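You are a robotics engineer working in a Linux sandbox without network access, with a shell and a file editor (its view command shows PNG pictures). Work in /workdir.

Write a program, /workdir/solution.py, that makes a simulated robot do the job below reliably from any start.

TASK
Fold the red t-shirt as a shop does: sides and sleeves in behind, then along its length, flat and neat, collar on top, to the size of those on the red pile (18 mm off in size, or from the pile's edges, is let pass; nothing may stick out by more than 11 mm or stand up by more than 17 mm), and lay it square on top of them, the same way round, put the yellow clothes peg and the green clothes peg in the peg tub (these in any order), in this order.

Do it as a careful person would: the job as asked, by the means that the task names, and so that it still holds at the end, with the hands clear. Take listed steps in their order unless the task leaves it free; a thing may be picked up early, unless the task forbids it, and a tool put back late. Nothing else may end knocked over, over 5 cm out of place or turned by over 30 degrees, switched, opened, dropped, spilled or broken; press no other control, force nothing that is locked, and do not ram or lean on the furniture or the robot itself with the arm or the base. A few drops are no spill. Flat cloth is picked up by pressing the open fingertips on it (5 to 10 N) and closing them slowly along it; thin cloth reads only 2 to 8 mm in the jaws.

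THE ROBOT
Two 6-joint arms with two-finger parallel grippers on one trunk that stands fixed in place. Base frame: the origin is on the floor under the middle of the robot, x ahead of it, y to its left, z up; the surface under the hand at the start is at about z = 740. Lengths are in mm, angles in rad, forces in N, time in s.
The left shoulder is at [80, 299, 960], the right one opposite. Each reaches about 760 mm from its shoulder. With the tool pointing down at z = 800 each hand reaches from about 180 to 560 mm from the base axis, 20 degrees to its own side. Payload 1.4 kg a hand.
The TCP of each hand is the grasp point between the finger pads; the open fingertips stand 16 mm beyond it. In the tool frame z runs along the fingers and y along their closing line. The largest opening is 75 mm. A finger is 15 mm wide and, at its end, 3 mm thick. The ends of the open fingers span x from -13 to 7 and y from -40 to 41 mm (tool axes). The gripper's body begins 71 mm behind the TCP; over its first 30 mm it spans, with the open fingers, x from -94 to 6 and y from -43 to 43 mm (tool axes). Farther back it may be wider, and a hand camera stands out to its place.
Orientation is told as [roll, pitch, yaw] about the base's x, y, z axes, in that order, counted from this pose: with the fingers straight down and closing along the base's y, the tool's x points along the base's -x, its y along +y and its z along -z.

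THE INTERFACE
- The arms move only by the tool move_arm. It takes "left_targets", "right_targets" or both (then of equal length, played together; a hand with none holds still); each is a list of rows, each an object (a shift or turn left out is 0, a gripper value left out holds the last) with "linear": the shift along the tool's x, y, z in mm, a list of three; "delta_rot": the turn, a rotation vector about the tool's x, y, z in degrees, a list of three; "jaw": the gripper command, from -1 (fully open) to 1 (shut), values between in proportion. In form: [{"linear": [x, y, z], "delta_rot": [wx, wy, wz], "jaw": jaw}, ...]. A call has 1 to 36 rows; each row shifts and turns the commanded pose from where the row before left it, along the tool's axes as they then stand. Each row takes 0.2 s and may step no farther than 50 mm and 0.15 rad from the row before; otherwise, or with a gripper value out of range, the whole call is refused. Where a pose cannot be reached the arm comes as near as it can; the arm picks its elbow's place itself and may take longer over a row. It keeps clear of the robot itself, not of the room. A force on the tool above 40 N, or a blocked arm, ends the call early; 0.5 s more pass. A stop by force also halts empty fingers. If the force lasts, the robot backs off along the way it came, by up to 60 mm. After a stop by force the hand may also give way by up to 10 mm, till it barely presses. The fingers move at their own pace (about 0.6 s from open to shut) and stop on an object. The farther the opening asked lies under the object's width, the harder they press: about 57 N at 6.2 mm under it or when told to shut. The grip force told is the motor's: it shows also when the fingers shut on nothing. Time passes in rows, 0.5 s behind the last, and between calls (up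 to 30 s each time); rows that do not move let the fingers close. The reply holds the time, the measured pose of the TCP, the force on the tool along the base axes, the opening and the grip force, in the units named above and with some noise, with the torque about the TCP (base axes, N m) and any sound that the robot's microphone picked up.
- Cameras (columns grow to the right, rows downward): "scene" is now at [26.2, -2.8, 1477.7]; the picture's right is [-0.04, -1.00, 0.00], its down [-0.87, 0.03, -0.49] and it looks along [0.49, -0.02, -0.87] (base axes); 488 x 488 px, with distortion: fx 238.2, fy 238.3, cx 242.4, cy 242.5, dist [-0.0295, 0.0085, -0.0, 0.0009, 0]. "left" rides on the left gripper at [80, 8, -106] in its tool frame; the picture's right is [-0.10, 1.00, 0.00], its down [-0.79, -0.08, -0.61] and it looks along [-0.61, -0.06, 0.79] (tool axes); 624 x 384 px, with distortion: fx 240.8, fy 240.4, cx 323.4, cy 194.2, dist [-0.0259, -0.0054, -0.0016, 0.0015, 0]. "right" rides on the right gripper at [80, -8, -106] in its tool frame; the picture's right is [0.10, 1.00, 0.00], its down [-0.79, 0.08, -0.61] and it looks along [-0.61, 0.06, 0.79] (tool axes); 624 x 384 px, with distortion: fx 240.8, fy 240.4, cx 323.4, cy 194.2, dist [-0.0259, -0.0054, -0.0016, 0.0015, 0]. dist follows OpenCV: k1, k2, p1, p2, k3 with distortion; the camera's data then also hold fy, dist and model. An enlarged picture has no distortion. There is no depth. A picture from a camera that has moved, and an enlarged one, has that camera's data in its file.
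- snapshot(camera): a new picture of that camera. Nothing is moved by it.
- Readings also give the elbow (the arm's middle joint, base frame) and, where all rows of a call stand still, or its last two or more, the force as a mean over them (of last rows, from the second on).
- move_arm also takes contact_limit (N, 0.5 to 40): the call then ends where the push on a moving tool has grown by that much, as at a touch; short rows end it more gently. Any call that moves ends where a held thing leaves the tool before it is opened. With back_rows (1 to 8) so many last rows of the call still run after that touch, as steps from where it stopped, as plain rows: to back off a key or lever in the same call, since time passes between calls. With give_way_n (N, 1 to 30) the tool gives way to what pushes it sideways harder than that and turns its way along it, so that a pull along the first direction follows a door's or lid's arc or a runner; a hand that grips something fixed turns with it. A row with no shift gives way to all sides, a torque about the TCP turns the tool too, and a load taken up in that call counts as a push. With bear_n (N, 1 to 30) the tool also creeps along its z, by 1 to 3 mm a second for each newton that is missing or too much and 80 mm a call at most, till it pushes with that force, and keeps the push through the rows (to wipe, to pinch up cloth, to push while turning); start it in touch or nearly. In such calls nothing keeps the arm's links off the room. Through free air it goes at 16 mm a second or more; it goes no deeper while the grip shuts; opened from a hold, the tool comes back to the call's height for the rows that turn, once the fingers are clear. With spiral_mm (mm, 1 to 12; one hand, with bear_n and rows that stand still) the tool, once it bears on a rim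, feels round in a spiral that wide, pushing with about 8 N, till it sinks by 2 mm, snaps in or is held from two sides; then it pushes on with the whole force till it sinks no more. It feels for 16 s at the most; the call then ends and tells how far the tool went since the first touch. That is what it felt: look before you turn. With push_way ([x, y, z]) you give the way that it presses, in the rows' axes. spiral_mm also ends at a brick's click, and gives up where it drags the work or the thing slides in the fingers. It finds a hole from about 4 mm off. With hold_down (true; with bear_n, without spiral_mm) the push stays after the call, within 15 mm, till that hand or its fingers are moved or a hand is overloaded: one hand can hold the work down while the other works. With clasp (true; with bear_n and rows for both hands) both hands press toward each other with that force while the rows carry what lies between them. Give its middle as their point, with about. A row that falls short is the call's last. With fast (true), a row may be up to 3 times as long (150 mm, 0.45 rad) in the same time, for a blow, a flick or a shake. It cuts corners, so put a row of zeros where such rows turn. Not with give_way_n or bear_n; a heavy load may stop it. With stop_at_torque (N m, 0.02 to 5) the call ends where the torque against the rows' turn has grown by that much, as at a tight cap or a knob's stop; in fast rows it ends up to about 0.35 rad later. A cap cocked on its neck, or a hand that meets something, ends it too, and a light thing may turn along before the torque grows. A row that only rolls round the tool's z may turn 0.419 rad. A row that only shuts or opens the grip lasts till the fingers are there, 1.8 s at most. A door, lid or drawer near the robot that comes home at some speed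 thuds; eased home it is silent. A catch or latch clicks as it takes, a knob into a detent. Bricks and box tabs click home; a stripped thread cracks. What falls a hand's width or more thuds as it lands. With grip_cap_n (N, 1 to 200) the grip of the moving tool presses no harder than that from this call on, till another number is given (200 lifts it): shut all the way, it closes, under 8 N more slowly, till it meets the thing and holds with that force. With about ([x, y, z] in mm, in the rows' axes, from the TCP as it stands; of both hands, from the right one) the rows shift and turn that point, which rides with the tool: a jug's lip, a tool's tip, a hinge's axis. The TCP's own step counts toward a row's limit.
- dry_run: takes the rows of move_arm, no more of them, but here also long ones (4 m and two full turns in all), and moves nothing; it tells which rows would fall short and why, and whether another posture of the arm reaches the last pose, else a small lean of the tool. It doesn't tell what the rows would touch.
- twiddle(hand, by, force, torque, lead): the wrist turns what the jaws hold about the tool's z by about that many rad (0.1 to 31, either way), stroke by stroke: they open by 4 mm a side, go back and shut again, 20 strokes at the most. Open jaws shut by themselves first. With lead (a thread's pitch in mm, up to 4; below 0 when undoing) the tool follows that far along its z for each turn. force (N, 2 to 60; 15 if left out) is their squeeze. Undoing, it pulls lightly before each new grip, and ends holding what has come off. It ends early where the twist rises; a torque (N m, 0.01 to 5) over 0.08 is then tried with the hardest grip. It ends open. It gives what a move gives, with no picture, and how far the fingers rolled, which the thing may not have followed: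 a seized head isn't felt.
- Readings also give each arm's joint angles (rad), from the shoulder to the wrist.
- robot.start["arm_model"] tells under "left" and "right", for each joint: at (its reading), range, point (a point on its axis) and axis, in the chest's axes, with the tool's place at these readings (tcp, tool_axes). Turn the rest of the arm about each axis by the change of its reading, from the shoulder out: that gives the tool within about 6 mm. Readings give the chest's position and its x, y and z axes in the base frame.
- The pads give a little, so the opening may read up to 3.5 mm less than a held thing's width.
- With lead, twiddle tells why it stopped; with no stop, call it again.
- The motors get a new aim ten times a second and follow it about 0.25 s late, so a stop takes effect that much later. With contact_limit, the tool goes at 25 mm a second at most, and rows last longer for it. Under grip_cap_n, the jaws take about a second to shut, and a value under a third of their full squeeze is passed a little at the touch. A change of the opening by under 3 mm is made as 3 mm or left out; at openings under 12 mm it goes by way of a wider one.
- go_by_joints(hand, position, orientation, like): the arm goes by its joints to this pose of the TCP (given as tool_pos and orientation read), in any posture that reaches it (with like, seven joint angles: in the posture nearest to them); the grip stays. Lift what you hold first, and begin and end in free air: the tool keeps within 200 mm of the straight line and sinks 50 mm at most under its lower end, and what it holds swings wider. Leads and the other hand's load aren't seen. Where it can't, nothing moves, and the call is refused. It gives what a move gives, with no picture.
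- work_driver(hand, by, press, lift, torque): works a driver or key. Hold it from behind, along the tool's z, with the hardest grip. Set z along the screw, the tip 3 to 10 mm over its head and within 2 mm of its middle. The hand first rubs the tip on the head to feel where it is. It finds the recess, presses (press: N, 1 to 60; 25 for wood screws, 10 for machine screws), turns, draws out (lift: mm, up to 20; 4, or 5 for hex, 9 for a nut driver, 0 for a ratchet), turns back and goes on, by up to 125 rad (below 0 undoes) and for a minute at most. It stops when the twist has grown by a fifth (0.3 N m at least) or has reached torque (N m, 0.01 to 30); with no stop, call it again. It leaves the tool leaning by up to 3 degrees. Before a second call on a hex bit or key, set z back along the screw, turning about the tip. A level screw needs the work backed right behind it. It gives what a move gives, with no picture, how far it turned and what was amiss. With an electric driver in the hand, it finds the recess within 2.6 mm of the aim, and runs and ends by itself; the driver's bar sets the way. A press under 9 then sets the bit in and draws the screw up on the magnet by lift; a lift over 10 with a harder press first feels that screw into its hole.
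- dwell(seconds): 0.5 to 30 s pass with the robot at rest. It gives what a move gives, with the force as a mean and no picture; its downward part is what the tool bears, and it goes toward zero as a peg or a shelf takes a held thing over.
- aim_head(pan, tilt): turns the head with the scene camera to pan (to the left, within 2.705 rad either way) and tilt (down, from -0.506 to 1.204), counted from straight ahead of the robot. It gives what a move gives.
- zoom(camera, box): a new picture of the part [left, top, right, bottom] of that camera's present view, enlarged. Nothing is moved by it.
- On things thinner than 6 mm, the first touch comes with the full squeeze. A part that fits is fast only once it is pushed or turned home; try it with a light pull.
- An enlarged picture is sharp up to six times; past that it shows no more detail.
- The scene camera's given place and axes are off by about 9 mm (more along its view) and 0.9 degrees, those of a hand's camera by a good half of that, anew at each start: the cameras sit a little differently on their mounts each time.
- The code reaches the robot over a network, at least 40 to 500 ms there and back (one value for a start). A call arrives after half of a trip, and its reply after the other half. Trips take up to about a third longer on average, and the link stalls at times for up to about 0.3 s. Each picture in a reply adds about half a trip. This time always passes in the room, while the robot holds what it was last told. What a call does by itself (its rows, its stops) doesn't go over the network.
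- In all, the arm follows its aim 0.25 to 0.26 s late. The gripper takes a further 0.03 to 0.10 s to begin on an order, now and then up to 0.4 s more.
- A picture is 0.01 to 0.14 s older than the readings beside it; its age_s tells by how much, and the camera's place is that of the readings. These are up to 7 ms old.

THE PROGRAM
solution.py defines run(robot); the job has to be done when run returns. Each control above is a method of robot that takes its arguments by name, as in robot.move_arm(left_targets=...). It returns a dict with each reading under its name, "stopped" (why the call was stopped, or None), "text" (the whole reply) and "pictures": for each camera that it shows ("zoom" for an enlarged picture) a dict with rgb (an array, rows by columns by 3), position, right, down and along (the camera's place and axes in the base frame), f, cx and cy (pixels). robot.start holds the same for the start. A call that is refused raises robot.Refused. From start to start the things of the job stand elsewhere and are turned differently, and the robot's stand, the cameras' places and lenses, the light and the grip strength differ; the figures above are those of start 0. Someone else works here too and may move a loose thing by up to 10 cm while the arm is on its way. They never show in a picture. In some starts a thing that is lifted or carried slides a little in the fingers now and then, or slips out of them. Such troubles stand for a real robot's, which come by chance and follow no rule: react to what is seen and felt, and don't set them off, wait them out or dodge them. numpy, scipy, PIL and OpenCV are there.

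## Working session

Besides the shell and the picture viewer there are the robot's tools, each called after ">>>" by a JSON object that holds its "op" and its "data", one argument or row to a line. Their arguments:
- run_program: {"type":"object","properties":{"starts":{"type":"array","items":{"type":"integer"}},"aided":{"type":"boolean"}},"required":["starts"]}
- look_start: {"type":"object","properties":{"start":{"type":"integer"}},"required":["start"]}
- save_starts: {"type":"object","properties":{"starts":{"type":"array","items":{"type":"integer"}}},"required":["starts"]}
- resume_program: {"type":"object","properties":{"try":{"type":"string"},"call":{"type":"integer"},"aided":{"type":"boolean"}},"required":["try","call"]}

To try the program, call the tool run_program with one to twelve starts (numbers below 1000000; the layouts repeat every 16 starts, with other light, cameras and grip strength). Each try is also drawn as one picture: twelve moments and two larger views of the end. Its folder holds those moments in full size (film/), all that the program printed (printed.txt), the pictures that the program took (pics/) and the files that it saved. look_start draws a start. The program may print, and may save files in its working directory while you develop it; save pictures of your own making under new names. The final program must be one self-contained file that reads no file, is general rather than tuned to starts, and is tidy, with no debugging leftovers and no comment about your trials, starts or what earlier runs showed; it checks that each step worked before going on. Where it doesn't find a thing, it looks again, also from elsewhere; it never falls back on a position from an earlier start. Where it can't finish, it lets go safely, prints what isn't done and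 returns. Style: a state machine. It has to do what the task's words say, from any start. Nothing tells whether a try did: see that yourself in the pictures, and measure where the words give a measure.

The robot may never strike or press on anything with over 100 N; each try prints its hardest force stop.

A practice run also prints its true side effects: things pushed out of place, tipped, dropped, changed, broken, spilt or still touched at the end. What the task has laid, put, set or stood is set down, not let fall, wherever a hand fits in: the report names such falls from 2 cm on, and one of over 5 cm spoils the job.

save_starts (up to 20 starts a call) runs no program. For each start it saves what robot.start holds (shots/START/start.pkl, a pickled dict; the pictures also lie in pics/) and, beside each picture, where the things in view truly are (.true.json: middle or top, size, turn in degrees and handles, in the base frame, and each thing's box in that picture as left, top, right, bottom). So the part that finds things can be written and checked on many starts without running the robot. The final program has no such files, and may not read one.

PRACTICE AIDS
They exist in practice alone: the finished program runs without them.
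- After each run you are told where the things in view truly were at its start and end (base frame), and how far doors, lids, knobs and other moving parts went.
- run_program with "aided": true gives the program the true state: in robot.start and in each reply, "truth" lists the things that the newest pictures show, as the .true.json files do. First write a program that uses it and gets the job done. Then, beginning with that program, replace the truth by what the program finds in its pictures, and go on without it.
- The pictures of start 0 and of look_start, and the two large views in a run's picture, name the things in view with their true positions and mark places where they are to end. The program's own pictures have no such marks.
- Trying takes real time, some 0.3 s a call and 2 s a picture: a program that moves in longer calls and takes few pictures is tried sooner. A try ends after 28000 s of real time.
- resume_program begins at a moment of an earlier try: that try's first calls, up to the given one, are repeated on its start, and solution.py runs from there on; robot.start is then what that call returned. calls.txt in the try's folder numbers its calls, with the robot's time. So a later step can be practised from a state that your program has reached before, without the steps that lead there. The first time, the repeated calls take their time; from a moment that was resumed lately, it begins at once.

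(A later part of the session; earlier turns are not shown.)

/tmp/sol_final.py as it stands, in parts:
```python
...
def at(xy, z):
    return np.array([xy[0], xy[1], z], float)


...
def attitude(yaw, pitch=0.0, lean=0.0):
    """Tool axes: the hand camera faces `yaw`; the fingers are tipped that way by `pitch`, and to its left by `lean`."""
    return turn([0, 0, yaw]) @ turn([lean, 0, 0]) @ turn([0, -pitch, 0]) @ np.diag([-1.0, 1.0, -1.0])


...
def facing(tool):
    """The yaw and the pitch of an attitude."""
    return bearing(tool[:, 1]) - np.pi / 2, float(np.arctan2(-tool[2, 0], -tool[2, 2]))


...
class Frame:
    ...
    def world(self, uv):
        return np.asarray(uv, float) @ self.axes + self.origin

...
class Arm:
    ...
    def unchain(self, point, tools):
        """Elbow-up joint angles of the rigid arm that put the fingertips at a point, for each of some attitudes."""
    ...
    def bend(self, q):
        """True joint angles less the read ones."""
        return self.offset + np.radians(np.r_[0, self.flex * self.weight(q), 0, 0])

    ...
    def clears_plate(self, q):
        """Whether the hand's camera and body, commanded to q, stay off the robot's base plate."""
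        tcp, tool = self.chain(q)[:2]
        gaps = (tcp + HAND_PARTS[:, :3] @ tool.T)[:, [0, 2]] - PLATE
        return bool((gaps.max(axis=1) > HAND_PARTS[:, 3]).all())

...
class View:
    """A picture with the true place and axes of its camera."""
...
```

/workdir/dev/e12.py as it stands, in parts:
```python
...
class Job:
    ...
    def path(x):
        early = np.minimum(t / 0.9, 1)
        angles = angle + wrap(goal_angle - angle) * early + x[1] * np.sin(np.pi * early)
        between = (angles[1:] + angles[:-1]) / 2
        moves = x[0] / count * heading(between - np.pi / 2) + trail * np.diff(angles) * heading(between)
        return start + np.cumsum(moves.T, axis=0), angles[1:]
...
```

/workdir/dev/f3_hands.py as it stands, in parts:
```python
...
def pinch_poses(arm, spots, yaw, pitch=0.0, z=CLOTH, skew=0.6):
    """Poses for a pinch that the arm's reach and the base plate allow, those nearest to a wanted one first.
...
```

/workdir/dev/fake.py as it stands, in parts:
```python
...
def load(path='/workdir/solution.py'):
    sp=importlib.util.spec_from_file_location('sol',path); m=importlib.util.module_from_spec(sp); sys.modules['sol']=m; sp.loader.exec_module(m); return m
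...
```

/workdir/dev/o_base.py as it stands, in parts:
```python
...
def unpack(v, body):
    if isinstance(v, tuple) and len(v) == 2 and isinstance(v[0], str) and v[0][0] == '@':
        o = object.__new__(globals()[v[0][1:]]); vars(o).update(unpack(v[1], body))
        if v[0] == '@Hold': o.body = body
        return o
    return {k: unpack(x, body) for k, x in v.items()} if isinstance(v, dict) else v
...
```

View /tmp/b.png

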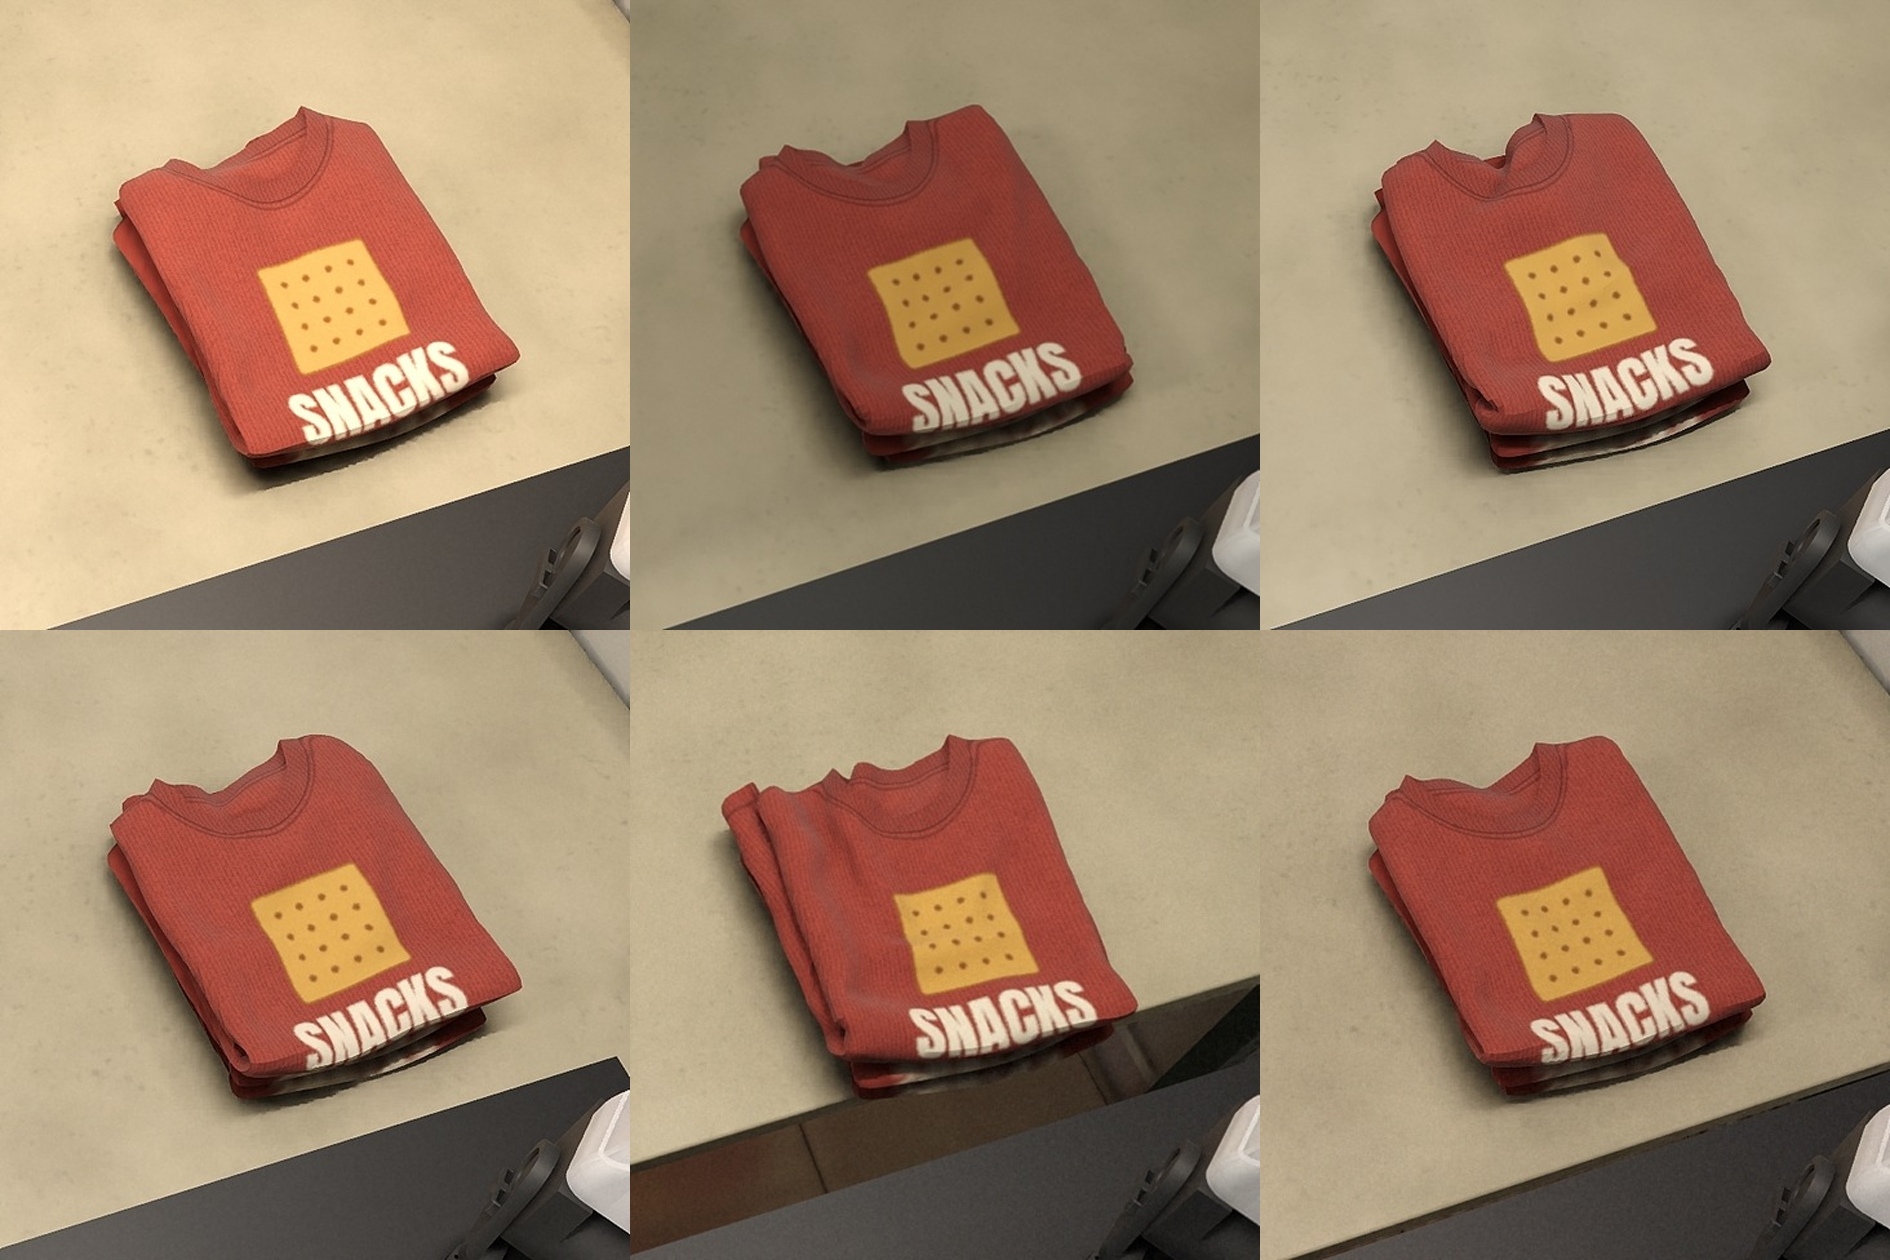

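```bash
cd /workdir; sed -n '/===== take_shirt/,/===== put_pegs/p' runs/031_start4/log.txt | cut -c1-420 | head -50; echo; sed -n '/===== put_pegs/,$p' runs/031_start7/log.txt | cut -c1-260 | grep -v "^  File\|^    \^\|^    [a-z]" | sed -n '28,75p'
```

```text
===== take_shirt 88 83.0
  #90 t=85.3 move_arm 3  l:w75.1 F[0.8, -0.9, -0.7] r:w75.1 F[1.4, -2.6, -0.4]  
  #91 t=85.3 zoom  {'camera': 'scene', 'box': [167, 147, 394, 373]}   
shirt again [-0.1  0.1] -0.03506640351770652 1.0
TROUBLE take_shirt the left hand cannot get at the shirt
Traceback (most recent call last):
  File "solution.py", line 1613, in run
    mark(job, state); getattr(job, state)()
                      ~~~~~~~~~~~~~~~~~~~^^
  File "solution.py", line 1196, in take_shirt
    hem = us[pinch_up(body, "left", [shirt.world([u, top[1]]) for u in us], shirt.angle, 0.5)]
             ~~~~~~~~^^^^^^^^^^^^^^^^^^^^^^^^^^^^^^^^^^^^^^^^^^^^^^^^^^^^^^^^^^^^^^^^^^^^^^^^
  File "solution.py", line 943, in pinch_up
    raise Barred(f"the {side} hand cannot get at the shirt")
<run_path>.Barred: the left hand cannot get at the shirt

  #92 t=85.3 snapshot  {'camera': 'scene'}   
  #93 t=88.5 move_arm 1 {'grip_cap_n': 200} l:w45.0 F[-0.6, -0.7, -0.6] r:w45.0 F[-0.3, 0.2, -1.0]  
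  #95 t=89.8 move_arm 3  l:w45.0 F[1.0, 0.6, -0.3] r:w45.0 F[0.3, 0.8, 0.0]  
  #97 t=91.1 move_arm 3  l:w45.0 F[-0.6, -0.1, -0.1]  
  #99 t=92.4 move_arm 3  r:w45.0 F[0.7, 0.5, 0.3]  
===== take_shirt 99 92.4
  #101 t=93.8 move_arm 3  l:w45.0 F[0.5, -0.9, 0.8] r:w45.0 F[-1.2, 0.2, -0.5]  
  #102 t=93.8 zoom  {'camera': 'scene', 'box': [167, 147, 394, 373]}   
shirt again [-0.1  0.1] -0.035589117260795305 1.0
TROUBLE take_shirt the left hand cannot get at the shirt
Traceback (most recent call last):
  File "solution.py", line 1613, in run
    mark(job, state); getattr(job, state)()
                      ~~~~~~~~~~~~~~~~~~~^^
  File "solution.py", line 1196, in take_shirt
    hem = us[pinch_up(body, "left", [shirt.world([u, top[1]]) for u in us], shirt.angle, 0.5)]
             ~~~~~~~~^^^^^^^^^^^^^^^^^^^^^^^^^^^^^^^^^^^^^^^^^^^^^^^^^^^^^^^^^^^^^^^^^^^^^^^^
  File "solution.py", line 943, in pinch_up
    raise Barred(f"the {side} hand cannot get at the shirt")
<run_path>.Barred: the left hand cannot get at the shirt

  #103 t=93.8 snapshot  {'camera': 'scene'}   
  #104 t=96.7 move_arm 1 {'grip_cap_n': 200} l:w45.0 F[-0.6, 0.7, -0.4] r:w45.0 F[-0.8, -0.2, -0.3]  
  #106 t=98.0 move_arm 3  l:w45.0 F[-0.9, -1.0, 0.6] r:w45.0 F[-0.8, 0.5, -0.3]  
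  #108 t=99.4 move_arm 3  l:w45.0 F[-0.2, 0.4, -1.1]  
  #110 t=100.7 move_arm 3  r:w45.0 F[0.0, -0.8, -1.1]  
===== put_pegs 110 100.7

seen v19_green_peg hand [446.2 202.8] -86.9 ERR [-1.1 -2.9] 0.0
  #226 t=294.5 move_arm 16  l:w47.7 F[-0.2, -0.5, -0.6]  
  #227 t=294.5 snapshot  {'camera': 'left'}   
seen v20_yellow_peg hand [278.7 247.8] -6.2 ERR [-5.  -2.9] -0.3
peg pose [278.7 247.8 744. ] [-6.2 -5.7] [ -9.9   1.1 -99.5]
  #229 t=297.4 move_arm 8  l:w47.7 F[0.3, -0.7, 0.1]  
  #230 t=300.5 move_arm 1 {'grip_cap_n': 20.0} l:w19.6 F[-0.5, -0.3, 0.1]  
  #232 t=302.4 move_arm 5  l:w10.7 F[-0.2, -0.3, 1.2] stopped in row 5 (left hand): the held thing left the tool; the commanded pose is now the measured one stopped in row 5 (left hand): the held thing left the tool; the commanded pose is now the measured one
      moved yellow clothes peg [282.0, 242.0, 748.0] [308.0, 233.0, 749.0] 153.0 90
TROUBLE put_pegs stopped in row 5 (left hand): the held thing left the tool; the commanded pose is now the measured one
~~~~~^^^^^^^^^^^^^^^^^^^^^^^^^^^^^^^^^^^^^^^^^^^^^^^^^^^^^^^^^^^^^^^^^^^^^^^^^^^^^
           ~~~~~~~~^^^^^^^^^^^^^^^^^^^^^^^^^^^
<run_path>.Trouble: stopped in row 5 (left hand): the held thing left the tool; the commanded pose is now the measured one

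  #233 t=302.4 snapshot  {'camera': 'scene'}   
  #235 t=304.6 move_arm 5  l:w0.0 F[-3.4, 1.0, 8.7]  
  #236 t=305.9 move_arm 1 {'grip_cap_n': 200} l:w44.8 F[0.1, -1.1, 1.4] r:w44.8 F[-0.1, 0.6, 0.2]  
      moved yellow clothes peg [308.0, 233.0, 749.0] [309.0, 224.0, 748.0] 147.0 180
  #238 t=308.6 move_arm 8  l:w44.8 F[-2.1, 0.2, 1.1] r:w44.8 F[-0.2, -0.2, 0.1]  
  #240 t=310.3 move_arm 4  l:w44.8 F[-0.2, 0.8, 0.8]  
  #242 t=311.8 move_arm 3  r:w44.8 F[0.1, 0.2, -0.2]  
===== put_pegs 242 311.8
  #244 t=313.3 move_arm 3  l:w44.8 F[0.2, 0.2, -0.8] r:w44.8 F[0.0, 0.1, 0.9]  
  #245 t=313.3 zoom  {'camera': 'scene', 'box': [63, 196, 254, 388]}   
seen v21_tub scene [429.2 198.2] 90.0 ERR [-1.8  1.8] -1.1
  #246 t=313.3 zoom  {'camera': 'scene', 'box': [63, 196, 254, 388]}   
seen v22_green_peg scene [452.2 208. ] -87.9 ERR [ 3.8 -9.1] -1.0
  #247 t=313.3 zoom  {'camera': 'scene', 'box': [63, 196, 254, 388]}   
seen v23_yellow_peg scene [302.8 228.6] -31.5 ERR [-1.3 -1.6] 0.3
  #249 t=316.6 move_arm 6  l:w47.7 F[-1.6, -0.2, 0.7]  
  #250 t=316.6 snapshot  {'camera': 'left'}   
seen v24_yellow_peg hand [ 427.5 -911. ] 85.8 ERR [-709.1  900.2] -62.3
TROUBLE put_pegs the yellow peg is out of reach
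ceback (most recent call last):
                      ~~~~~~~~~~~~~~~~~~~^^
    ~~~~~~~~~~~~~^^^^^^^^^^^^^^^^^^^^^^^^^^^^^^^^^^^^^^^^^^^^^^^^^^^^^^^^^^
<run_path>.Trouble: the yellow peg is out of reach

  #251 t=316.6 snapshot  {'camera': 'scene'}   
  #252 t=318.8 move_arm 1 {'grip_cap_n': 200} l:w44.8 F[-0.3, 0.5, -0.1] r:w44.8 F[1.1, 0.2, -0.8]  
  #254 t=320.7 move_arm 5  l:w44.8 F[-1.8, 1.7, -0.4] r:w44.8 F[-0.4, 0.5, -0.4]  
  #256 t=322.8 move_arm 6  l:w44.8 F[-0.2, -0.1, 0.3]  
  #258 t=324.4 move_arm 3  r:w44.8 F[0.0, -0.9, -0.1]  
===== put_pegs 258 324.4
  #260 t=325.9 move_arm 3  l:w44.8 F[-0.5, 0.6, -0.8] r:w44.8 F[-1.0, 0.1, 0.0]  
  #261 t=325.9 zoom  {'camera': 'scene', 'box': [63, 196, 254, 388]}   
seen v25_tub scene [429.2 196.8] 90.0 ERR [-0.3  1.8] -1.1
  #262 t=325.9 zoom  {'camera': 'scene', 'box': [63, 196, 254, 388]}   
```

```bash
cd /workdir; sed -n '/===== return_pile/,/===== put_pegs/p' runs/031_start12/log.txt | grep -E "^(home|pressed|drag|seen)" | cut -c1-200; for s in 0 1 2 3 5 6 7 8 9 15; do echo == $s; sed -n '/===== fetch_pile/,/===== put_pegs/p' runs/031_start$s/log.txt | grep -E "^(drag|seen v.._pile)" | cut -c1-150; done
```

```text
home off [-300.3  231.3] 11.89730732646166
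pressed [-10.2   1.8   1. ] [-1.6  0.3 10.8]
drag miss [-4.   2.5] 3.4 [-2.1  1.9  7.8]
drag end [-4.   2.5] [-2.1  1.9  7.8]
seen v12_pile scene [ 609.7 -578.1] 4.8 ERR [ 1.5 -1. ] 3.3 [([592.0, -588.0], -90.0), ([590.0, -597.0], -93.0)]
home off [-4.3 20.9] 15.167799880172579
pressed [-4.7  4.   0.1] [-2.2  1.2  9.5]
drag miss [-4.   0.3] 3.4 [-4.6  0.8  5.9]
drag end [-4.   0.3] [-4.6  0.8  5.9]
seen v13_pile scene [ 611.3 -578.3] 2.7 ERR [ 2.2 -1.3] 1.1 [([593.0, -588.0], -90.0), ([590.0, -597.0], -93.0)]
home off [-2.6 20.9] 13.046698500778055
pressed [-4.4  3.3  1. ] [ 0.7  0.2 10.9]
drag miss [-4.6  1.6] 3.4 [-0.7 -0.8  7.3]
drag end [-4.6  1.6] [-0.7 -0.8  7.3]
seen v14_pile scene [ 611.6 -579.3] 2.3 ERR [ 2.4 -2.3] 0.8 [([593.0, -588.0], -90.0), ([590.0, -597.0], -93.0)]
home off [-2.1 20. ] 12.678244521285867
pressed [-4.2  5.   1. ] [-1.7  1.   8.1]
drag miss [-3.   1.2] 3.4 [-2.1  0.4  8.3]
drag end [-3.   1.2] [-2.1  0.4  8.3]
seen v15_pile scene [ 612.7 -580.8] 1.6 ERR [ 3.5 -3.7] 0.1 [([593.0, -588.0], -90.0), ([590.0, -597.0], -93.0)]
home off [-0.8 18.8] 11.987967421676508
pressed [-8.7  6.3  1.1] [-1.5  1.   7.9]
drag miss [-11.2   0.3] 3.4 [-2.8  1.2  5.1]
drag end [-11.2   0.3] [-2.8  1.2  5.1]
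seen v16_pile scene [ 617.7 -592.7] -6.5 ERR [  8.2 -15.7] -8.1 [([593.0, -588.0], -90.0), ([590.0, -597.0], -93.0)]
home off [6.2 8. ] 3.857870986129594
== 0
drag miss [-4.2  3.8] 3.8 [ 0.5 -2.3  6.5]
drag end [-4.2  3.8] [ 0.5 -2.3  6.5]
seen v08_pile scene [ 356.  -324.5] 2.9 ERR [-0.1  0.3] -0.2 [([363.0, -313.0], -85.0), ([366.0, -322.0], -88.0)]
drag miss [-1.7 -0.3] 3.8 [ 0.  -3.2  9. ]
drag end [-1.7 -0.3] [ 0.  -3.2  9. ]
seen v09_pile scene [ 356.  -310.4] 3.7 ERR [-0.6  0.4] -0.4 [([363.0, -299.0], -84.0), ([365.0, -308.0], -87.0)]
drag miss [-6.5 -4.1] 3.4 [-0.4  4.8  8.7]
drag end [-6.5 -4.1] [-0.4  4.8  8.7]
seen v11_pile scene [ 356.7 -523.3] -1.3 ERR [-0.8 -5.4] 0.6 [([371.0, -506.0], -90.0), ([368.0, -519.0], -93.0)]
== 1
drag miss [-0.5  3.3] 3.8 [ 0.1 -2.7  7.3]
drag end [-0.5  3.3] [ 0.1 -2.7  7.3]
seen v07_pile scene [ 350.6 -321.6] 3.1 ERR [-0. -0.] -0.3 [([357.0, -323.0], -87.0), ([356.0, -344.0], -89.0)]
drag miss [-6.9 -2.9] 3.4 [-1.3  4.6  8.2]
drag end [-6.9 -2.9] [-1.3  4.6  8.2]
seen v09_pile scene [ 363.3 -578.1] 3.1 ERR [  0.6 -13.7] -2.3 [([366.0, -566.0], -85.0), ([368.0, -585.0], -88.0)]
== 2
drag miss [-2.4  2.8] 3.8 [ 1.5 -3.5  7.8]
drag end [-2.4  2.8] [ 1.5 -3.5  7.8]
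seen v09_pile scene [ 349.2 -331.8] 2.3 ERR [-0.2  0.8] -1.0 [([353.0, -320.0], -85.0), ([356.0, -333.0], -88.0)]
drag miss [ 0.5 -4. ] 3.4 [-0.9  3.3  9. ]
drag end [ 0.5 -4. ] [-0.9  3.3  9. ]
seen v11_pile scene [ 445.6 -687. ] -0.1 ERR [ 2.8 -8.4] 0.6 [([457.0, -663.0], -89.0), ([455.0, -678.0], -92.0)]
== 3
drag miss [-2.3  5.1] 3.8 [ 0.2 -3.8  9.6]
drag miss [-2.2  2.6] 4.4 [-0.2 -3.9  8.3]
drag end [-2.2  2.6] [-0.2 -3.9  8.3]
seen v09_pile scene [ 348.9 -321.7] 3.9 ERR [0.5 0.9] -0.7 [([337.0, -321.0], -86.0), ([338.0, -328.0], -89.0)]
drag miss [-1.2 -5.8] 3.4 [-0.3  3.8 11.1]
drag miss [-1.1 -5.2] 4.1 [-2.9  7.2 11.1]
drag end [-1.1 -5.2] [-2.9  7.2 11.1]
seen v11_pile scene [ 426.  -636.9] 1.8 ERR [  3.5 -10.3] -0.8 [([407.0, -626.0], -88.0), ([405.0, -634.0], -91.0)]
== 5
drag miss [-6.7  6. ] 3.8 [-1.3 -3.2  7.8]
drag miss [-6.6  5. ] 4.6 [ 0.9 -3.8  9. ]
drag miss [-5.6  4.8] 5.4 [ 0.5 -4.   9. ]
drag end [-4.4  1.3] [ 1.1 -3.4  9.4]
seen v09_pile scene [ 354.6 -350. ] -1.4 ERR [0.1 0.5] -0.0 [([338.0, -346.0], -91.0), ([345.0, -366.0], -93.0)]
drag miss [-2.9 -0.4] 3.8 [-0.4 -3.5  7.7]
drag end [-2.9 -0.4] [-0.4 -3.5  7.7]
seen v10_pile scene [ 355.1 -336.8] 2.1 ERR [0.6 0.6] -0.5 [([338.0, -333.0], -87.0), ([348.0, -350.0], -90.0)]
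drag miss [-2.4  1.3] 3.4 [-2.3  3.   6.8]
drag end [-2.4  1.3] [-2.3  3.   6.8]
seen v12_pile scene [ 481.9 -688.7] -16.6 ERR [ 4.5 -8.3] 0.8 [([466.0, -674.0], -107.0), ([467.0, -696.0], -109.0)]
== 6
drag miss [0.7 2.7] 3.8 [-0.3 -3.1  8.1]
drag end [0.7 2.7] [-0.3 -3.1  8.1]
seen v07_pile scene [ 350.1 -330.4] 3.1 ERR [-1.3  0.7] 0.2 [([358.0, -328.0], -87.0), ([360.0, -340.0], -89.0)]
drag miss [ 1.7 -7.3] 3.4 [ 1.4  1.  10.9]
drag miss [ 1.6 -6. ] 4.3 [-2.5  7.4  9.9]
drag miss [ 0.6 -4.6] 5.0 [ 2.1  1.7 11.6]
drag end [ 0.6 -4.6] [ 2.1  1.7 11.6]
seen v09_pile scene [ 430.9 -660. ] -0.4 ERR [ 1.9 -8.9] -1.3 [([436.0, -648.0], -89.0), ([434.0, -662.0], -92.0)]
== 7
drag miss [-2.5  3.7] 3.8 [ 0.  -3.7  8.4]
drag end [-2.5  3.7] [ 0.  -3.7  8.4]
seen v10_pile scene [ 352.5 -322.9] 1.6 ERR [-0.1  0.3] -0.6 [([350.0, -328.0], -89.0), ([347.0, -337.0], -92.0)]
drag miss [-3.   1.8] 3.8 [ 0.5 -3.3  8.5]
drag end [-3.   1.8] [ 0.5 -3.3  8.5]
seen v11_pile scene [ 353.1 -313.5] 2.9 ERR [0.7 0.6] -0.2 [([350.0, -319.0], -88.0), ([348.0, -327.0], -91.0)]
drag miss [-11.3  -4.2] 3.4 [0.5 4.7 9.3]
drag end [-11.3  -4.2] [0.5 4.7 9.3]
seen v13_pile scene [ 372.9 -570.5] -7.0 ERR [  4.2 -17.3] 0.9 [([364.0, -558.0], -99.0), ([361.0, -574.0], -102.0)]
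== 8
drag miss [0.4 0.1] 3.8 [-0.1 -2.5  6.5]
drag end [0.4 0.1] [-0.1 -2.5  6.5]
seen v08_pile scene [ 356.9 -326. ] 4.4 ERR [0.  1.3] -0.5 [([361.0, -324.0], -85.0), ([364.0, -329.0], -88.0)]
drag miss [-5.   0.6] 3.4 [0.1 3.5 8.2]
drag end [-5.   0.6] [0.1 3.5 8.2]
seen v10_pile scene [ 361.4 -412.2] 4.4 ERR [-0.8 -9. ] 2.5 [([366.0, -400.0], -88.0), ([365.0, -408.0], -90.0)]
== 9
drag miss [1.1 0.2] 3.8 [-0.7 -4.6  8.8]
drag end [1.1 0.2] [-0.7 -4.6  8.8]
seen v08_pile scene [ 349.1 -319.6] 4.2 ERR [-0.8  0.6] -0.2 [([346.0, -328.0], -87.0), ([345.0, -335.0], -89.0)]
drag miss [-1.8 -2.9] 3.4 [-2.6  5.9  9.3]
drag end [-1.8 -2.9] [-2.6  5.9  9.3]
seen v10_pile scene [ 370.2 -452.9] 12.7 ERR [-2.  -5.9] 0.3 [([364.0, -455.0], -79.0), ([366.0, -458.0], -81.0)]
== 15
drag miss [-1.1  3. ] 3.8 [ 0.5 -3.9  7.3]
drag end [-1.1  3. ] [ 0.5 -3.9  7.3]
seen v08_pile scene [ 348.1 -324.2] 2.5 ERR [0.3 1.1] -0.4 [([361.0, -320.0], -87.0), ([362.0, -333.0], -90.0)]
drag miss [-1.8 -5.1] 3.4 [-1.4  5.4  8.2]
drag end [-1.8 -5.1] [-1.4  5.4  8.2]
seen v10_pile scene [ 373.6 -483.2] 2.5 ERR [-0.2 -4.9] -0.4 [([387.0, -473.0], -87.0), ([388.0, -485.0], -89.0)]
```

```bash
cd /workdir; python3 - <<'E'
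import cv2,numpy as np
ims=[cv2.imread(f'runs/031_start7/{n}.jpg') for n in ('v20_yellow_peg','v24_yellow_peg')]
ims2=[cv2.resize(cv2.imread(f'runs/031_start7/{n}.jpg'),(624,624)) for n in ('v23_yellow_peg','trouble_put_pegs')]
cv2.imwrite('/tmp/a.png',np.vstack([np.hstack(ims),np.hstack(ims2)]))
E
sed -n '/===== put_pegs/,$p' runs/031_start15/log.txt | cut -c1-200 | grep -E "^(seen|peg|TROUB|      moved)|grip_cap" | head -30; cat dev/t_fake.py dev/fake.py
```

```text
seen v11_tub scene None 
seen v12_tub hand [477.2 287.5] 90.0 ERR [-3.   4.3] 0.1
seen v13_green_peg scene [286.7 270.8] 59.8 ERR [ 3.4 -0. ] -0.1
seen v14_yellow_peg scene [355.8 384.9] 67.4 ERR [-2.7  0.7] -0.5
seen v15_green_peg hand [293.  276.2] 59.6 ERR [11.3 -2.8] -0.3
peg pose [293.  276.2 744. ] [59.6 -0. ] [  -0.   -0. -100.]
  #198 t=239.2 move_arm 1 {'grip_cap_n': 20.0} l:w16.8 F[-0.1, 0.3, 0.5]  
      moved green clothes peg [297.0, 273.0, 748.0] [302.0, 274.0, 805.0] 60.0 1
      moved green clothes peg [302.0, 274.0, 805.0] [503.0, 295.0, 804.0] -89.0 1
seen v16_tub hand [476.2 287.5] 90.0 ERR [-3.   3.3] 0.1
      moved green clothes peg [503.0, 295.0, 804.0] [501.0, 295.0, 753.0] -89.0 1
  #206 t=250.5 move_arm 1 {'grip_cap_n': 200} l:w29.9 F[-2.0, 0.7, 1.1]  
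seen v17_green_peg hand [491.2 287.5] -89.5 ERR [2.  2.3] -0.4
seen v18_yellow_peg hand [360.9 392.1] 67.5 ERR [-11.2   2.7] -0.4
peg pose [360.9 392.1 744. ] [67.4 -0. ] [  -0.   -0. -100.]
      moved yellow clothes peg [366.0, 388.0, 748.0] [307.0, 397.0, 748.0] -109.0 0
  #215 t=265.3 move_arm 1 {'grip_cap_n': 20.0} l:w0.0 F[-0.8, -1.1, 0.1]  
TROUBLE put_pegs the yellow peg is not in the fingers
  #219 t=268.7 move_arm 1 {'grip_cap_n': 200} l:w45.3 F[0.4, 0.2, 0.4] r:w44.4 F[-0.2, 0.2, 0.6]  
seen v19_tub scene None 
seen v20_tub hand [478.7 287.5] 90.0 ERR [-3.   5.8] 0.1
seen v21_green_peg scene [495.8 298. ] 89.2 ERR [-8.4  6.9] -1.7
seen v22_yellow_peg scene [298.1 393.6] 70.9 ERR [-2.7  2.2] 0.0
seen v23_yellow_peg hand [302.2 402.8] 70.7 ERR [-12.7   3. ] -0.2
peg pose [302.2 402.8 744. ] [70.7 -0. ] [  -0.   -0. -100.]
  #239 t=290.7 move_arm 1 {'grip_cap_n': 20.0} l:w19.3 F[0.4, -0.1, 0.0]  
      moved yellow clothes peg [306.0, 398.0, 748.0] [312.0, 403.0, 803.0] -108.0 1
      moved yellow clothes peg [312.0, 403.0, 803.0] [470.0, 294.0, 804.0] 92.0 1
seen v24_tub hand [475.5 286.3] 89.0 ERR [-1.9  2.5] -0.9
      moved yellow clothes peg [470.0, 294.0, 804.0] [465.0, 295.0, 753.0] 91.0 1
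import sys; sys.path.insert(0,'/workdir/dev')
from fake import *
from layouts import PILE
import clear, clear2
PILE.update({3:(403,-647,1),10:(340,-651,16)})
RAD=np.array([45,45,47,43,22,14,13,15.]); BP=np.array([55.6,17,17,1,1,13.6,184,876,70,62,0,470])
os.makedirs('/tmp/f',exist_ok=True); os.chdir('/tmp/f'); open('log.txt','w')
m=load(); del sys.modules['sol']
class F(Fake):
    def move_arm(s,**k):
        n=max(len(k.get(h+'_targets',[])) for h in s.A); G=[]
        for i in range(n):
            r=Fake.move_arm(s,**{a:v[i:i+1] for a,v in k.items() if a.endswith('targets')}); s.r['time_s']-=0.5
            q={h:np.array(r[h+'_joint angles'])[m.JOINTS] for h in s.A}
            G.append(min([clear.gap(s.A,q['left'],q['right'],RAD,True)]+[(lambda g:(g[0]+8,h+' '+g[1],g[2]))(clear2.bodygap(s.A[h],q[h],BP,True)) for h in s.A])+(i,))
            B=s.A['left'].bulk(q['left']); fr=(B[:,1]+B[:,3]-W['fridge'])[B[:,0]+B[:,3]>270].max(initial=-99)
            if fr>-20: G.append((-fr,'fridge','',i))
        s.r['time_s']+=0.5
        for h in s.A:
            if s.r[h+'_width']<=3: s.r[h+'_width']=18 if W.get('peg') else 6.5
        g=min(G); fr=sys._getframe(1); names=[]
        while fr:
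            if fr.f_code.co_filename.endswith('solution.py') and fr.f_code.co_name not in ('g','send','run','follow'): names.append(f'{fr.f_code.co_name}:{fr.f_lineno}')
            fr=fr.f_back
        if g[0]<LIM: print('   gap',round(g[0]),*g[1:],n,*names)
        return dict(s.r)
LIM=float(os.environ.get('LIM',9)); W={}
fr=lambda t:m.Frame(t['centre'],np.radians(t['yaw']))
slide0,grip0=m.slide,m.Body.grip
def slide(body,a,b,*k): slide0(body,a,b,*k); W['pile']=b
def grip(body,sides,opening,**k):
    if k.get('grip_cap_n')==m.PEG_GRIP:
        p=body.arms['left'].goal()[0]; W['peg']=min(m.PEGS,key=lambda c:np.linalg.norm(W[c].origin-p[:2]))
    elif W.get('peg'):
        p,R=body.arms['left'].goal(); W[W.pop('peg')]=m.Frame(p,m.facing(R)[0])
    return grip0(body,sides,opening,**k)
m.slide,m.Body.grip=slide,grip; m.save_view=lambda *a:0
for s in map(int,sys.argv[1:]):
    st=pickle.load(open(f'/workdir/shots/{s}/start.pkl','rb'))
    T={}
    for f in glob.glob(f'/workdir/shots/{s}/pics/*.true.json'):
        for t in json.load(open(f))['things']: T[t['name']]=t
    p=PILE.get(s,(420,-660,0)); T['red t-shirt'].setdefault('top_z',0); T['folded red t-shirt']=dict(name='folded red t-shirt',centre=[p[0],p[1],771],yaw=p[2]-90)
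    st['truth']=list(T.values())+[dict(name='folded red t-shirt',centre=[p[0],p[1],750],yaw=p[2]-90)]; t=T['red t-shirt']; hem=np.array(t['own_corners'])[:2,:2].mean(0)
    W.clear(); W.update(pile=m.Frame(p,np.radians(p[2])),fridge=T['peg tub']['centre'][1]+260,**{c:fr(T[c+' clothes peg']) for c in m.PEGS})
    m.find_flat_shirt=lambda v: m.Frame(hem,m.bearing(np.array(t['neck'][:2])-hem))
    m.Eyes.fit_arms=lambda self,shots,shirt:(shirt,0); m.Eyes.fit_scene=lambda *a:0; m.Eyes.fit_mount=lambda *a:0
    m.survey_poses=lambda *a:[]
    m.fit_pattern=lambda v,o,g,*a:(g,1)
    m.find_pile=lambda *a:W['pile']; m.find_tub=lambda v:fr(T['peg tub']); m.find_peg=lambda v,c:W[c]
    m.find_print=lambda *a:W['pile'].place(m.Frame((-35,0),0))
    def outline(view,z,pile=None):
        job=m.JOB[0]
        if z>760: return m.rim(W['pile'],m.PILE)
        P=m.Outline([m.SHIRT]).points; P[:,1]=np.clip(P[:,1],-101,101)
        return job.lane.world(P+[0,3])
    m.cloth_outline=outline
    try: print(s); m.run(F(m,st))
    except Exception as e:
        import traceback; print(s,traceback.format_exc()[-500:])
"""kinematic stand-in to catch coding errors before a real run"""
import sys,pickle,numpy as np,importlib.util,os,json,glob
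def load(path='/workdir/solution.py'):
    sp=importlib.util.spec_from_file_location('sol',path); m=importlib.util.module_from_spec(sp); sys.modules['sol']=m; sp.loader.exec_module(m); return m
class Fake:
    class Refused(Exception): pass
    def __init__(s,m,st):
        s.m=m; s.start=st; s.A={h:m.Arm(h,st) for h in m.SIDES}; s.cmd={h:s.A[h].command for h in s.A}; s.r={k:v for k,v in st.items() if k not in('arm_model','truth')}; s.r.update(text='',stopped=None,time_s=0.); s.trace=[]
    def move_arm(s,**k):
        n=0
        for h in s.A:
            rows=k.get(h+'_targets',[]); n=max(n,len(rows)); assert len(rows)<=36
            for row in rows:
                p,R=s.cmd[h]; d=np.array(row.get('linear',[0,0,0.])); w=np.radians(row.get('delta_rot',[0,0,0.]))
                assert np.linalg.norm(d)<=50 and np.linalg.norm(w)<=0.15
                s.cmd[h]=p,R=p+R@d,R@s.m.turn(w)
                q=s.A[h].unchain(p+R@s.m.TIP,R[None])[0]
                s.r[h+'_joint angles']=list(np.r_[q[:2],0,q[2:]])
                if 'jaw' in row: s.r[h+'_width']=max(3,(1-row['jaw'])*37.5)
        s.r['time_s']+=0.2*n+0.5
        return dict(s.r)
    def dry_run(s,**k): return dict(text='every row is in reach',stopped=None)
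    def __getattr__(s,name):
        def f(**k):
            r=dict(s.r); P=dict(s.start['pictures']); P['zoom']=P['scene']; r['pictures']=P; return r
        return f
```

View /tmp/a.png

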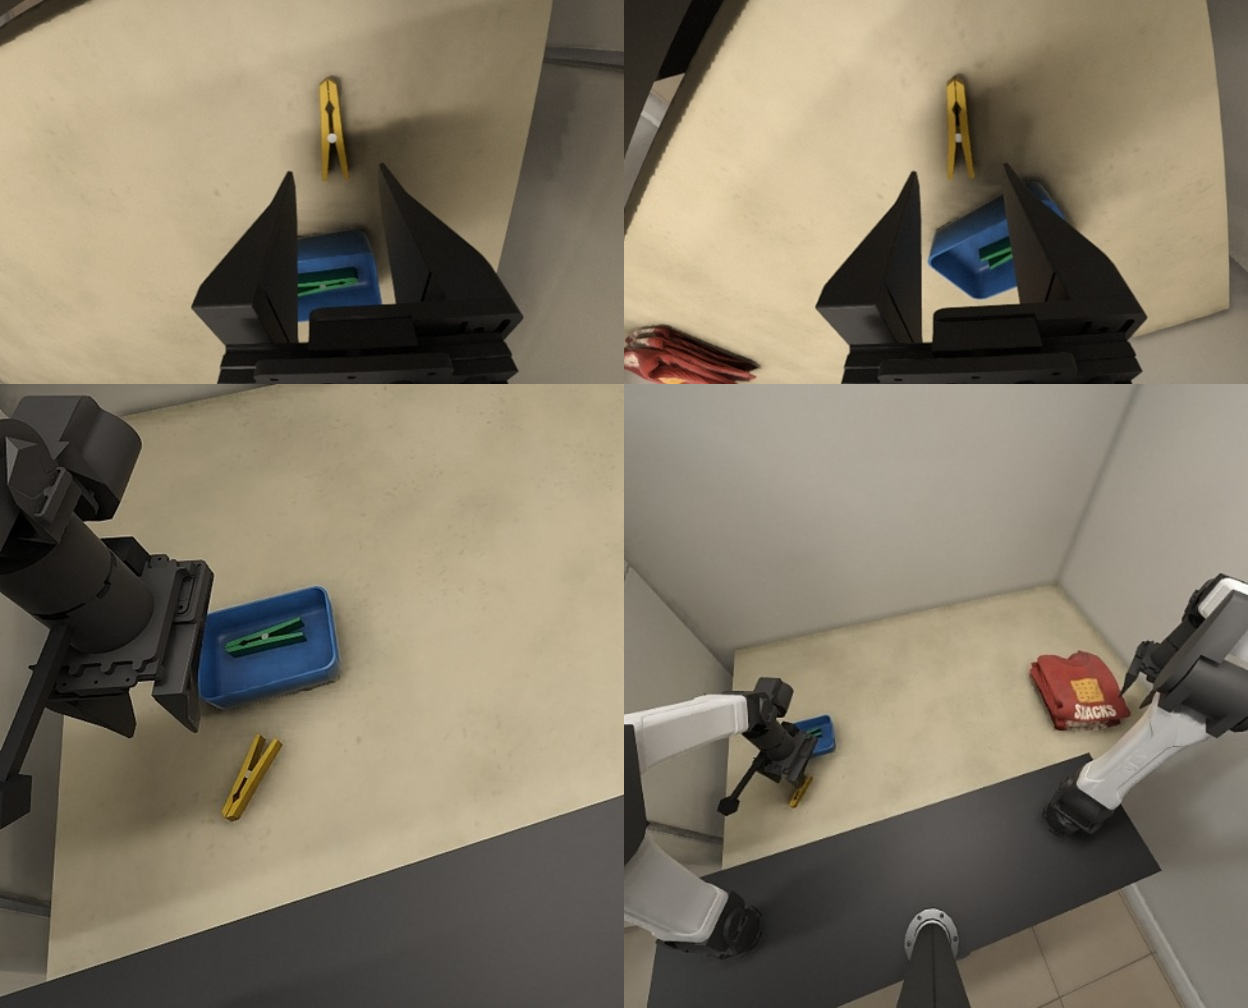

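```bash
cd /workdir; cat > dev/ld.py <<'E'
import sys,pickle,numpy as np,os
sys.path.insert(0,'/workdir/dev')
from fake import load
os.makedirs('/tmp/f',exist_ok=True); os.chdir('/tmp/f')
m=load()
def state(run,s,step):
    st=pickle.load(open(f'/workdir/runs/{run}_start{s}/state_{step}.pkl','rb'))
    A={}
    for h in m.SIDES:
        a=object.__new__(m.Arm); vars(a).update(st['arms'][h]); A[h]=a
    return A,m.unpack(st['job'],None)
def view(f):
    v=m.View.__new__(m.View); vars(v).update(pickle.load(open(f,'rb'))); return v
E
python3 - <<'E'
import sys; sys.path.insert(0,'/workdir/dev')
from ld import *
from itertools import islice
for s in (4,5,6,3,2):
    A,J=state('031',s,'take_shirt'); a=A['left']; sh=J['shirt']
    print(s,np.degrees(a.offset).round(1),sh.origin,np.degrees(a.limits).round().tolist() if s==4 else '')
    us=np.arange(13,46,4.)
    for skew in (0.5,0.7,0.9):
        P=list(islice(m.pinch_poses(a,[sh.world([u,102.5]) for u in us],sh.angle,skew=skew),400))
        print('  skew',skew,len(P),[(i,np.degrees(m.facing(p[1])).round().tolist()) for i,p in P[:5]])
A,J=state('031',4,'take_shirt'); a=A['left']; sh=J['shirt']
p=m.at(sh.world([13,102.5]),745)
for yaw in (0,-0.25,-0.5,-0.75):
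    for pitch in (-0.4,-0.2,0,0.2,0.4):
        t=m.attitude(yaw,pitch); q=a.unchain(p,t[None])[0]; q=q-a.bend(q)
        print(yaw,pitch,np.degrees(q).round(),'lim',((q>a.limits[:,0])&(q<a.limits[:,1])).astype(int),a.clears_plate(q))
E
grep -h "^pinch left" runs/031_start*/log.txt | awk 'NR%3==1' | head -20
```

```text
4 [ 1.2 -2.   0.4 -1.7  0.7  1.7] [ 226.6 -297.8] [[-144.0, 169.0], [-84.0, 114.0], [31.0, 171.0], [-84.0, 84.0], [6.0, 174.0], [-114.0, 114.0]]
  skew 0.5 0 []
  skew 0.7 116 [(0, [33.0, -9.0]), (1, [33.0, -6.0]), (1, [33.0, -9.0]), (0, [33.0, -11.0]), (1, [33.0, -11.0])]
  skew 0.9 336 [(0, [33.0, -9.0]), (1, [33.0, -6.0]), (1, [33.0, -9.0]), (0, [33.0, -11.0]), (1, [33.0, -11.0])]
5 [ 0.3 -0.8 -1.3 -2.2  1.3  2.4] [ 281.4 -285.5] 
  skew 0.5 61 [(3, [-19.0, 17.0]), (2, [-25.0, 17.0]), (0, [-31.0, 14.0]), (4, [-19.0, 17.0]), (3, [-25.0, 17.0])]
  skew 0.7 177 [(3, [-19.0, 17.0]), (2, [-25.0, 17.0]), (0, [-31.0, 14.0]), (3, [-25.0, 17.0]), (4, [-19.0, 17.0])]
  skew 0.9 400 [(3, [-19.0, 17.0]), (2, [-25.0, 17.0]), (0, [-31.0, 14.0]), (4, [-19.0, 17.0]), (3, [-25.0, 17.0])]
6 [-0.1 -1.4 -0.3  1.4 -0.1  0.5] [ 177.6 -247.7] 
  skew 0.5 32 [(4, [11.0, -29.0]), (5, [11.0, -29.0]), (5, [17.0, -29.0]), (6, [11.0, -26.0]), (6, [11.0, -29.0])]
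  skew 0.7 47 [(4, [11.0, -29.0]), (5, [11.0, -29.0]), (5, [17.0, -29.0]), (6, [11.0, -26.0]), (6, [11.0, -29.0])]
  skew 0.9 66 [(4, [11.0, -29.0]), (5, [11.0, -29.0]), (5, [17.0, -29.0]), (6, [11.0, -26.0]), (6, [11.0, -29.0])]
3 [-0.2 -0.6 -0.9 -0.6  1.9  2.3] [ 244.7 -247.8] 
  skew 0.5 320 [(1, [6.0, -9.0]), (0, [6.0, -11.0]), (2, [1.0, -6.0]), (2, [6.0, -6.0]), (1, [12.0, -9.0])]
  skew 0.7 400 [(1, [6.0, -9.0]), (0, [6.0, -11.0]), (2, [1.0, -6.0]), (2, [6.0, -6.0]), (1, [12.0, -9.0])]
  skew 0.9 400 [(1, [6.0, -9.0]), (0, [6.0, -11.0]), (2, [1.0, -6.0]), (2, [6.0, -6.0]), (1, [12.0, -9.0])]
2 [ 0.6 -1.  -1.1 -2.1 -2.8 -1.3] [ 245.8 -266.4] 
  skew 0.5 223 [(1, [11.0, -3.0]), (2, [11.0, -0.0]), (0, [17.0, -3.0]), (0, [17.0, -6.0]), (1, [17.0, -3.0])]
  skew 0.7 400 [(1, [11.0, -3.0]), (2, [11.0, -0.0]), (0, [17.0, -3.0]), (0, [17.0, -6.0]), (1, [17.0, -3.0])]
  skew 0.9 400 [(1, [11.0, -3.0]), (2, [11.0, -0.0]), (0, [17.0, -3.0]), (0, [17.0, -6.0]), (1, [17.0, -3.0])]
0 -0.4 [58. 90. 12. 91. 70. 56.] lim [1 1 0 0 1 1] True
0 -0.2 [61. 88. 12. 86. 79. 60.] lim [1 1 0 0 1 1] True
0 0 [64. 86. 12. 82. 89. 64.] lim [1 1 0 1 1 1] True
0 0.2 [ 68.  75.  34.  68. 100.  67.] lim [1 1 1 1 1 1] False
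0 0.4 [ 72.  68.  48.  58. 111.  70.] lim [1 1 1 1 1 1] False
-0.25 -0.4 [60. 90. 12. 95. 73. 43.] lim [1 1 0 0 1 1] True
-0.25 -0.2 [62. 88. 12. 88. 81. 47.] lim [1 1 0 0 1 1] True
-0.25 0 [65. 86. 12. 82. 89. 50.] lim [1 1 0 1 1 1] True
-0.25 0.2 [68. 74. 36. 64. 99. 53.] lim [1 1 1 1 1 1] False
-0.25 0.4 [ 71.  64.  57.  47. 109.  55.] lim [1 1 1 1 1 1] False
-0.5 -0.4 [62. 90. 12. 98. 77. 30.] lim [1 1 0 0 1 1] True
-0.5 -0.2 [64. 88. 12. 90. 83. 34.] lim [1 1 0 0 1 1] True
-0.5 0 [66. 86. 12. 82. 89. 37.] lim [1 1 0 1 1 1] True
-0.5 0.2 [68. 73. 37. 62. 97. 38.] lim [1 1 1 1 1 1] False
-0.5 0.4 [ 71.  61.  64.  39. 105.  39.] lim [1 1 1 1 1 1] False
-0.75 -0.4 [ 64.  90.  12. 100.  81.  19.] lim [1 1 0 0 1 1] True
-0.75 -0.2 [65. 88. 12. 91. 85. 21.] lim [1 1 0 0 1 1] True
-0.75 0 [67. 87. 12. 82. 89. 23.] lim [1 1 0 1 1 1] True
-0.75 0.2 [68. 73. 38. 59. 94. 24.] lim [1 1 1 1 1 1] False
-0.75 0.4 [ 70.  59.  68.  34. 100.  25.] lim [1 1 1 1 1 1] False
pinch left [217.7  -8.5 744.9] [ -1.9 -20.1]
pinch left [208.  -85.3 745.9] [ -4.5 -28.6]
pinch left [300.1 -89.7 742.5] [ 1.5 -0. ]
pinch left [257.8   7.6 743.2] [-1.1 -5.7]
pinch left [ 263.2 -163.9  742.8] [11.3 -2.9]
pinch left [ 260.5 -145.1  743.5] [ 6.4 -8.6]
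pinch left [ 310.2 -184.   744.6] [-19.3  17.2]
pinch left [494.  -60.7 747.5] [-93.4  28.6]
pinch left [459.5 -35.5 747.5] [-89.5  28.6]
pinch left [458.6 -35.  747.5] [-89.8  28.6]
pinch left [458.5 -27.5 747.5] [-88.8  28.6]
pinch left [464.6 -35.2 747.5] [-89.8  28.6]
```

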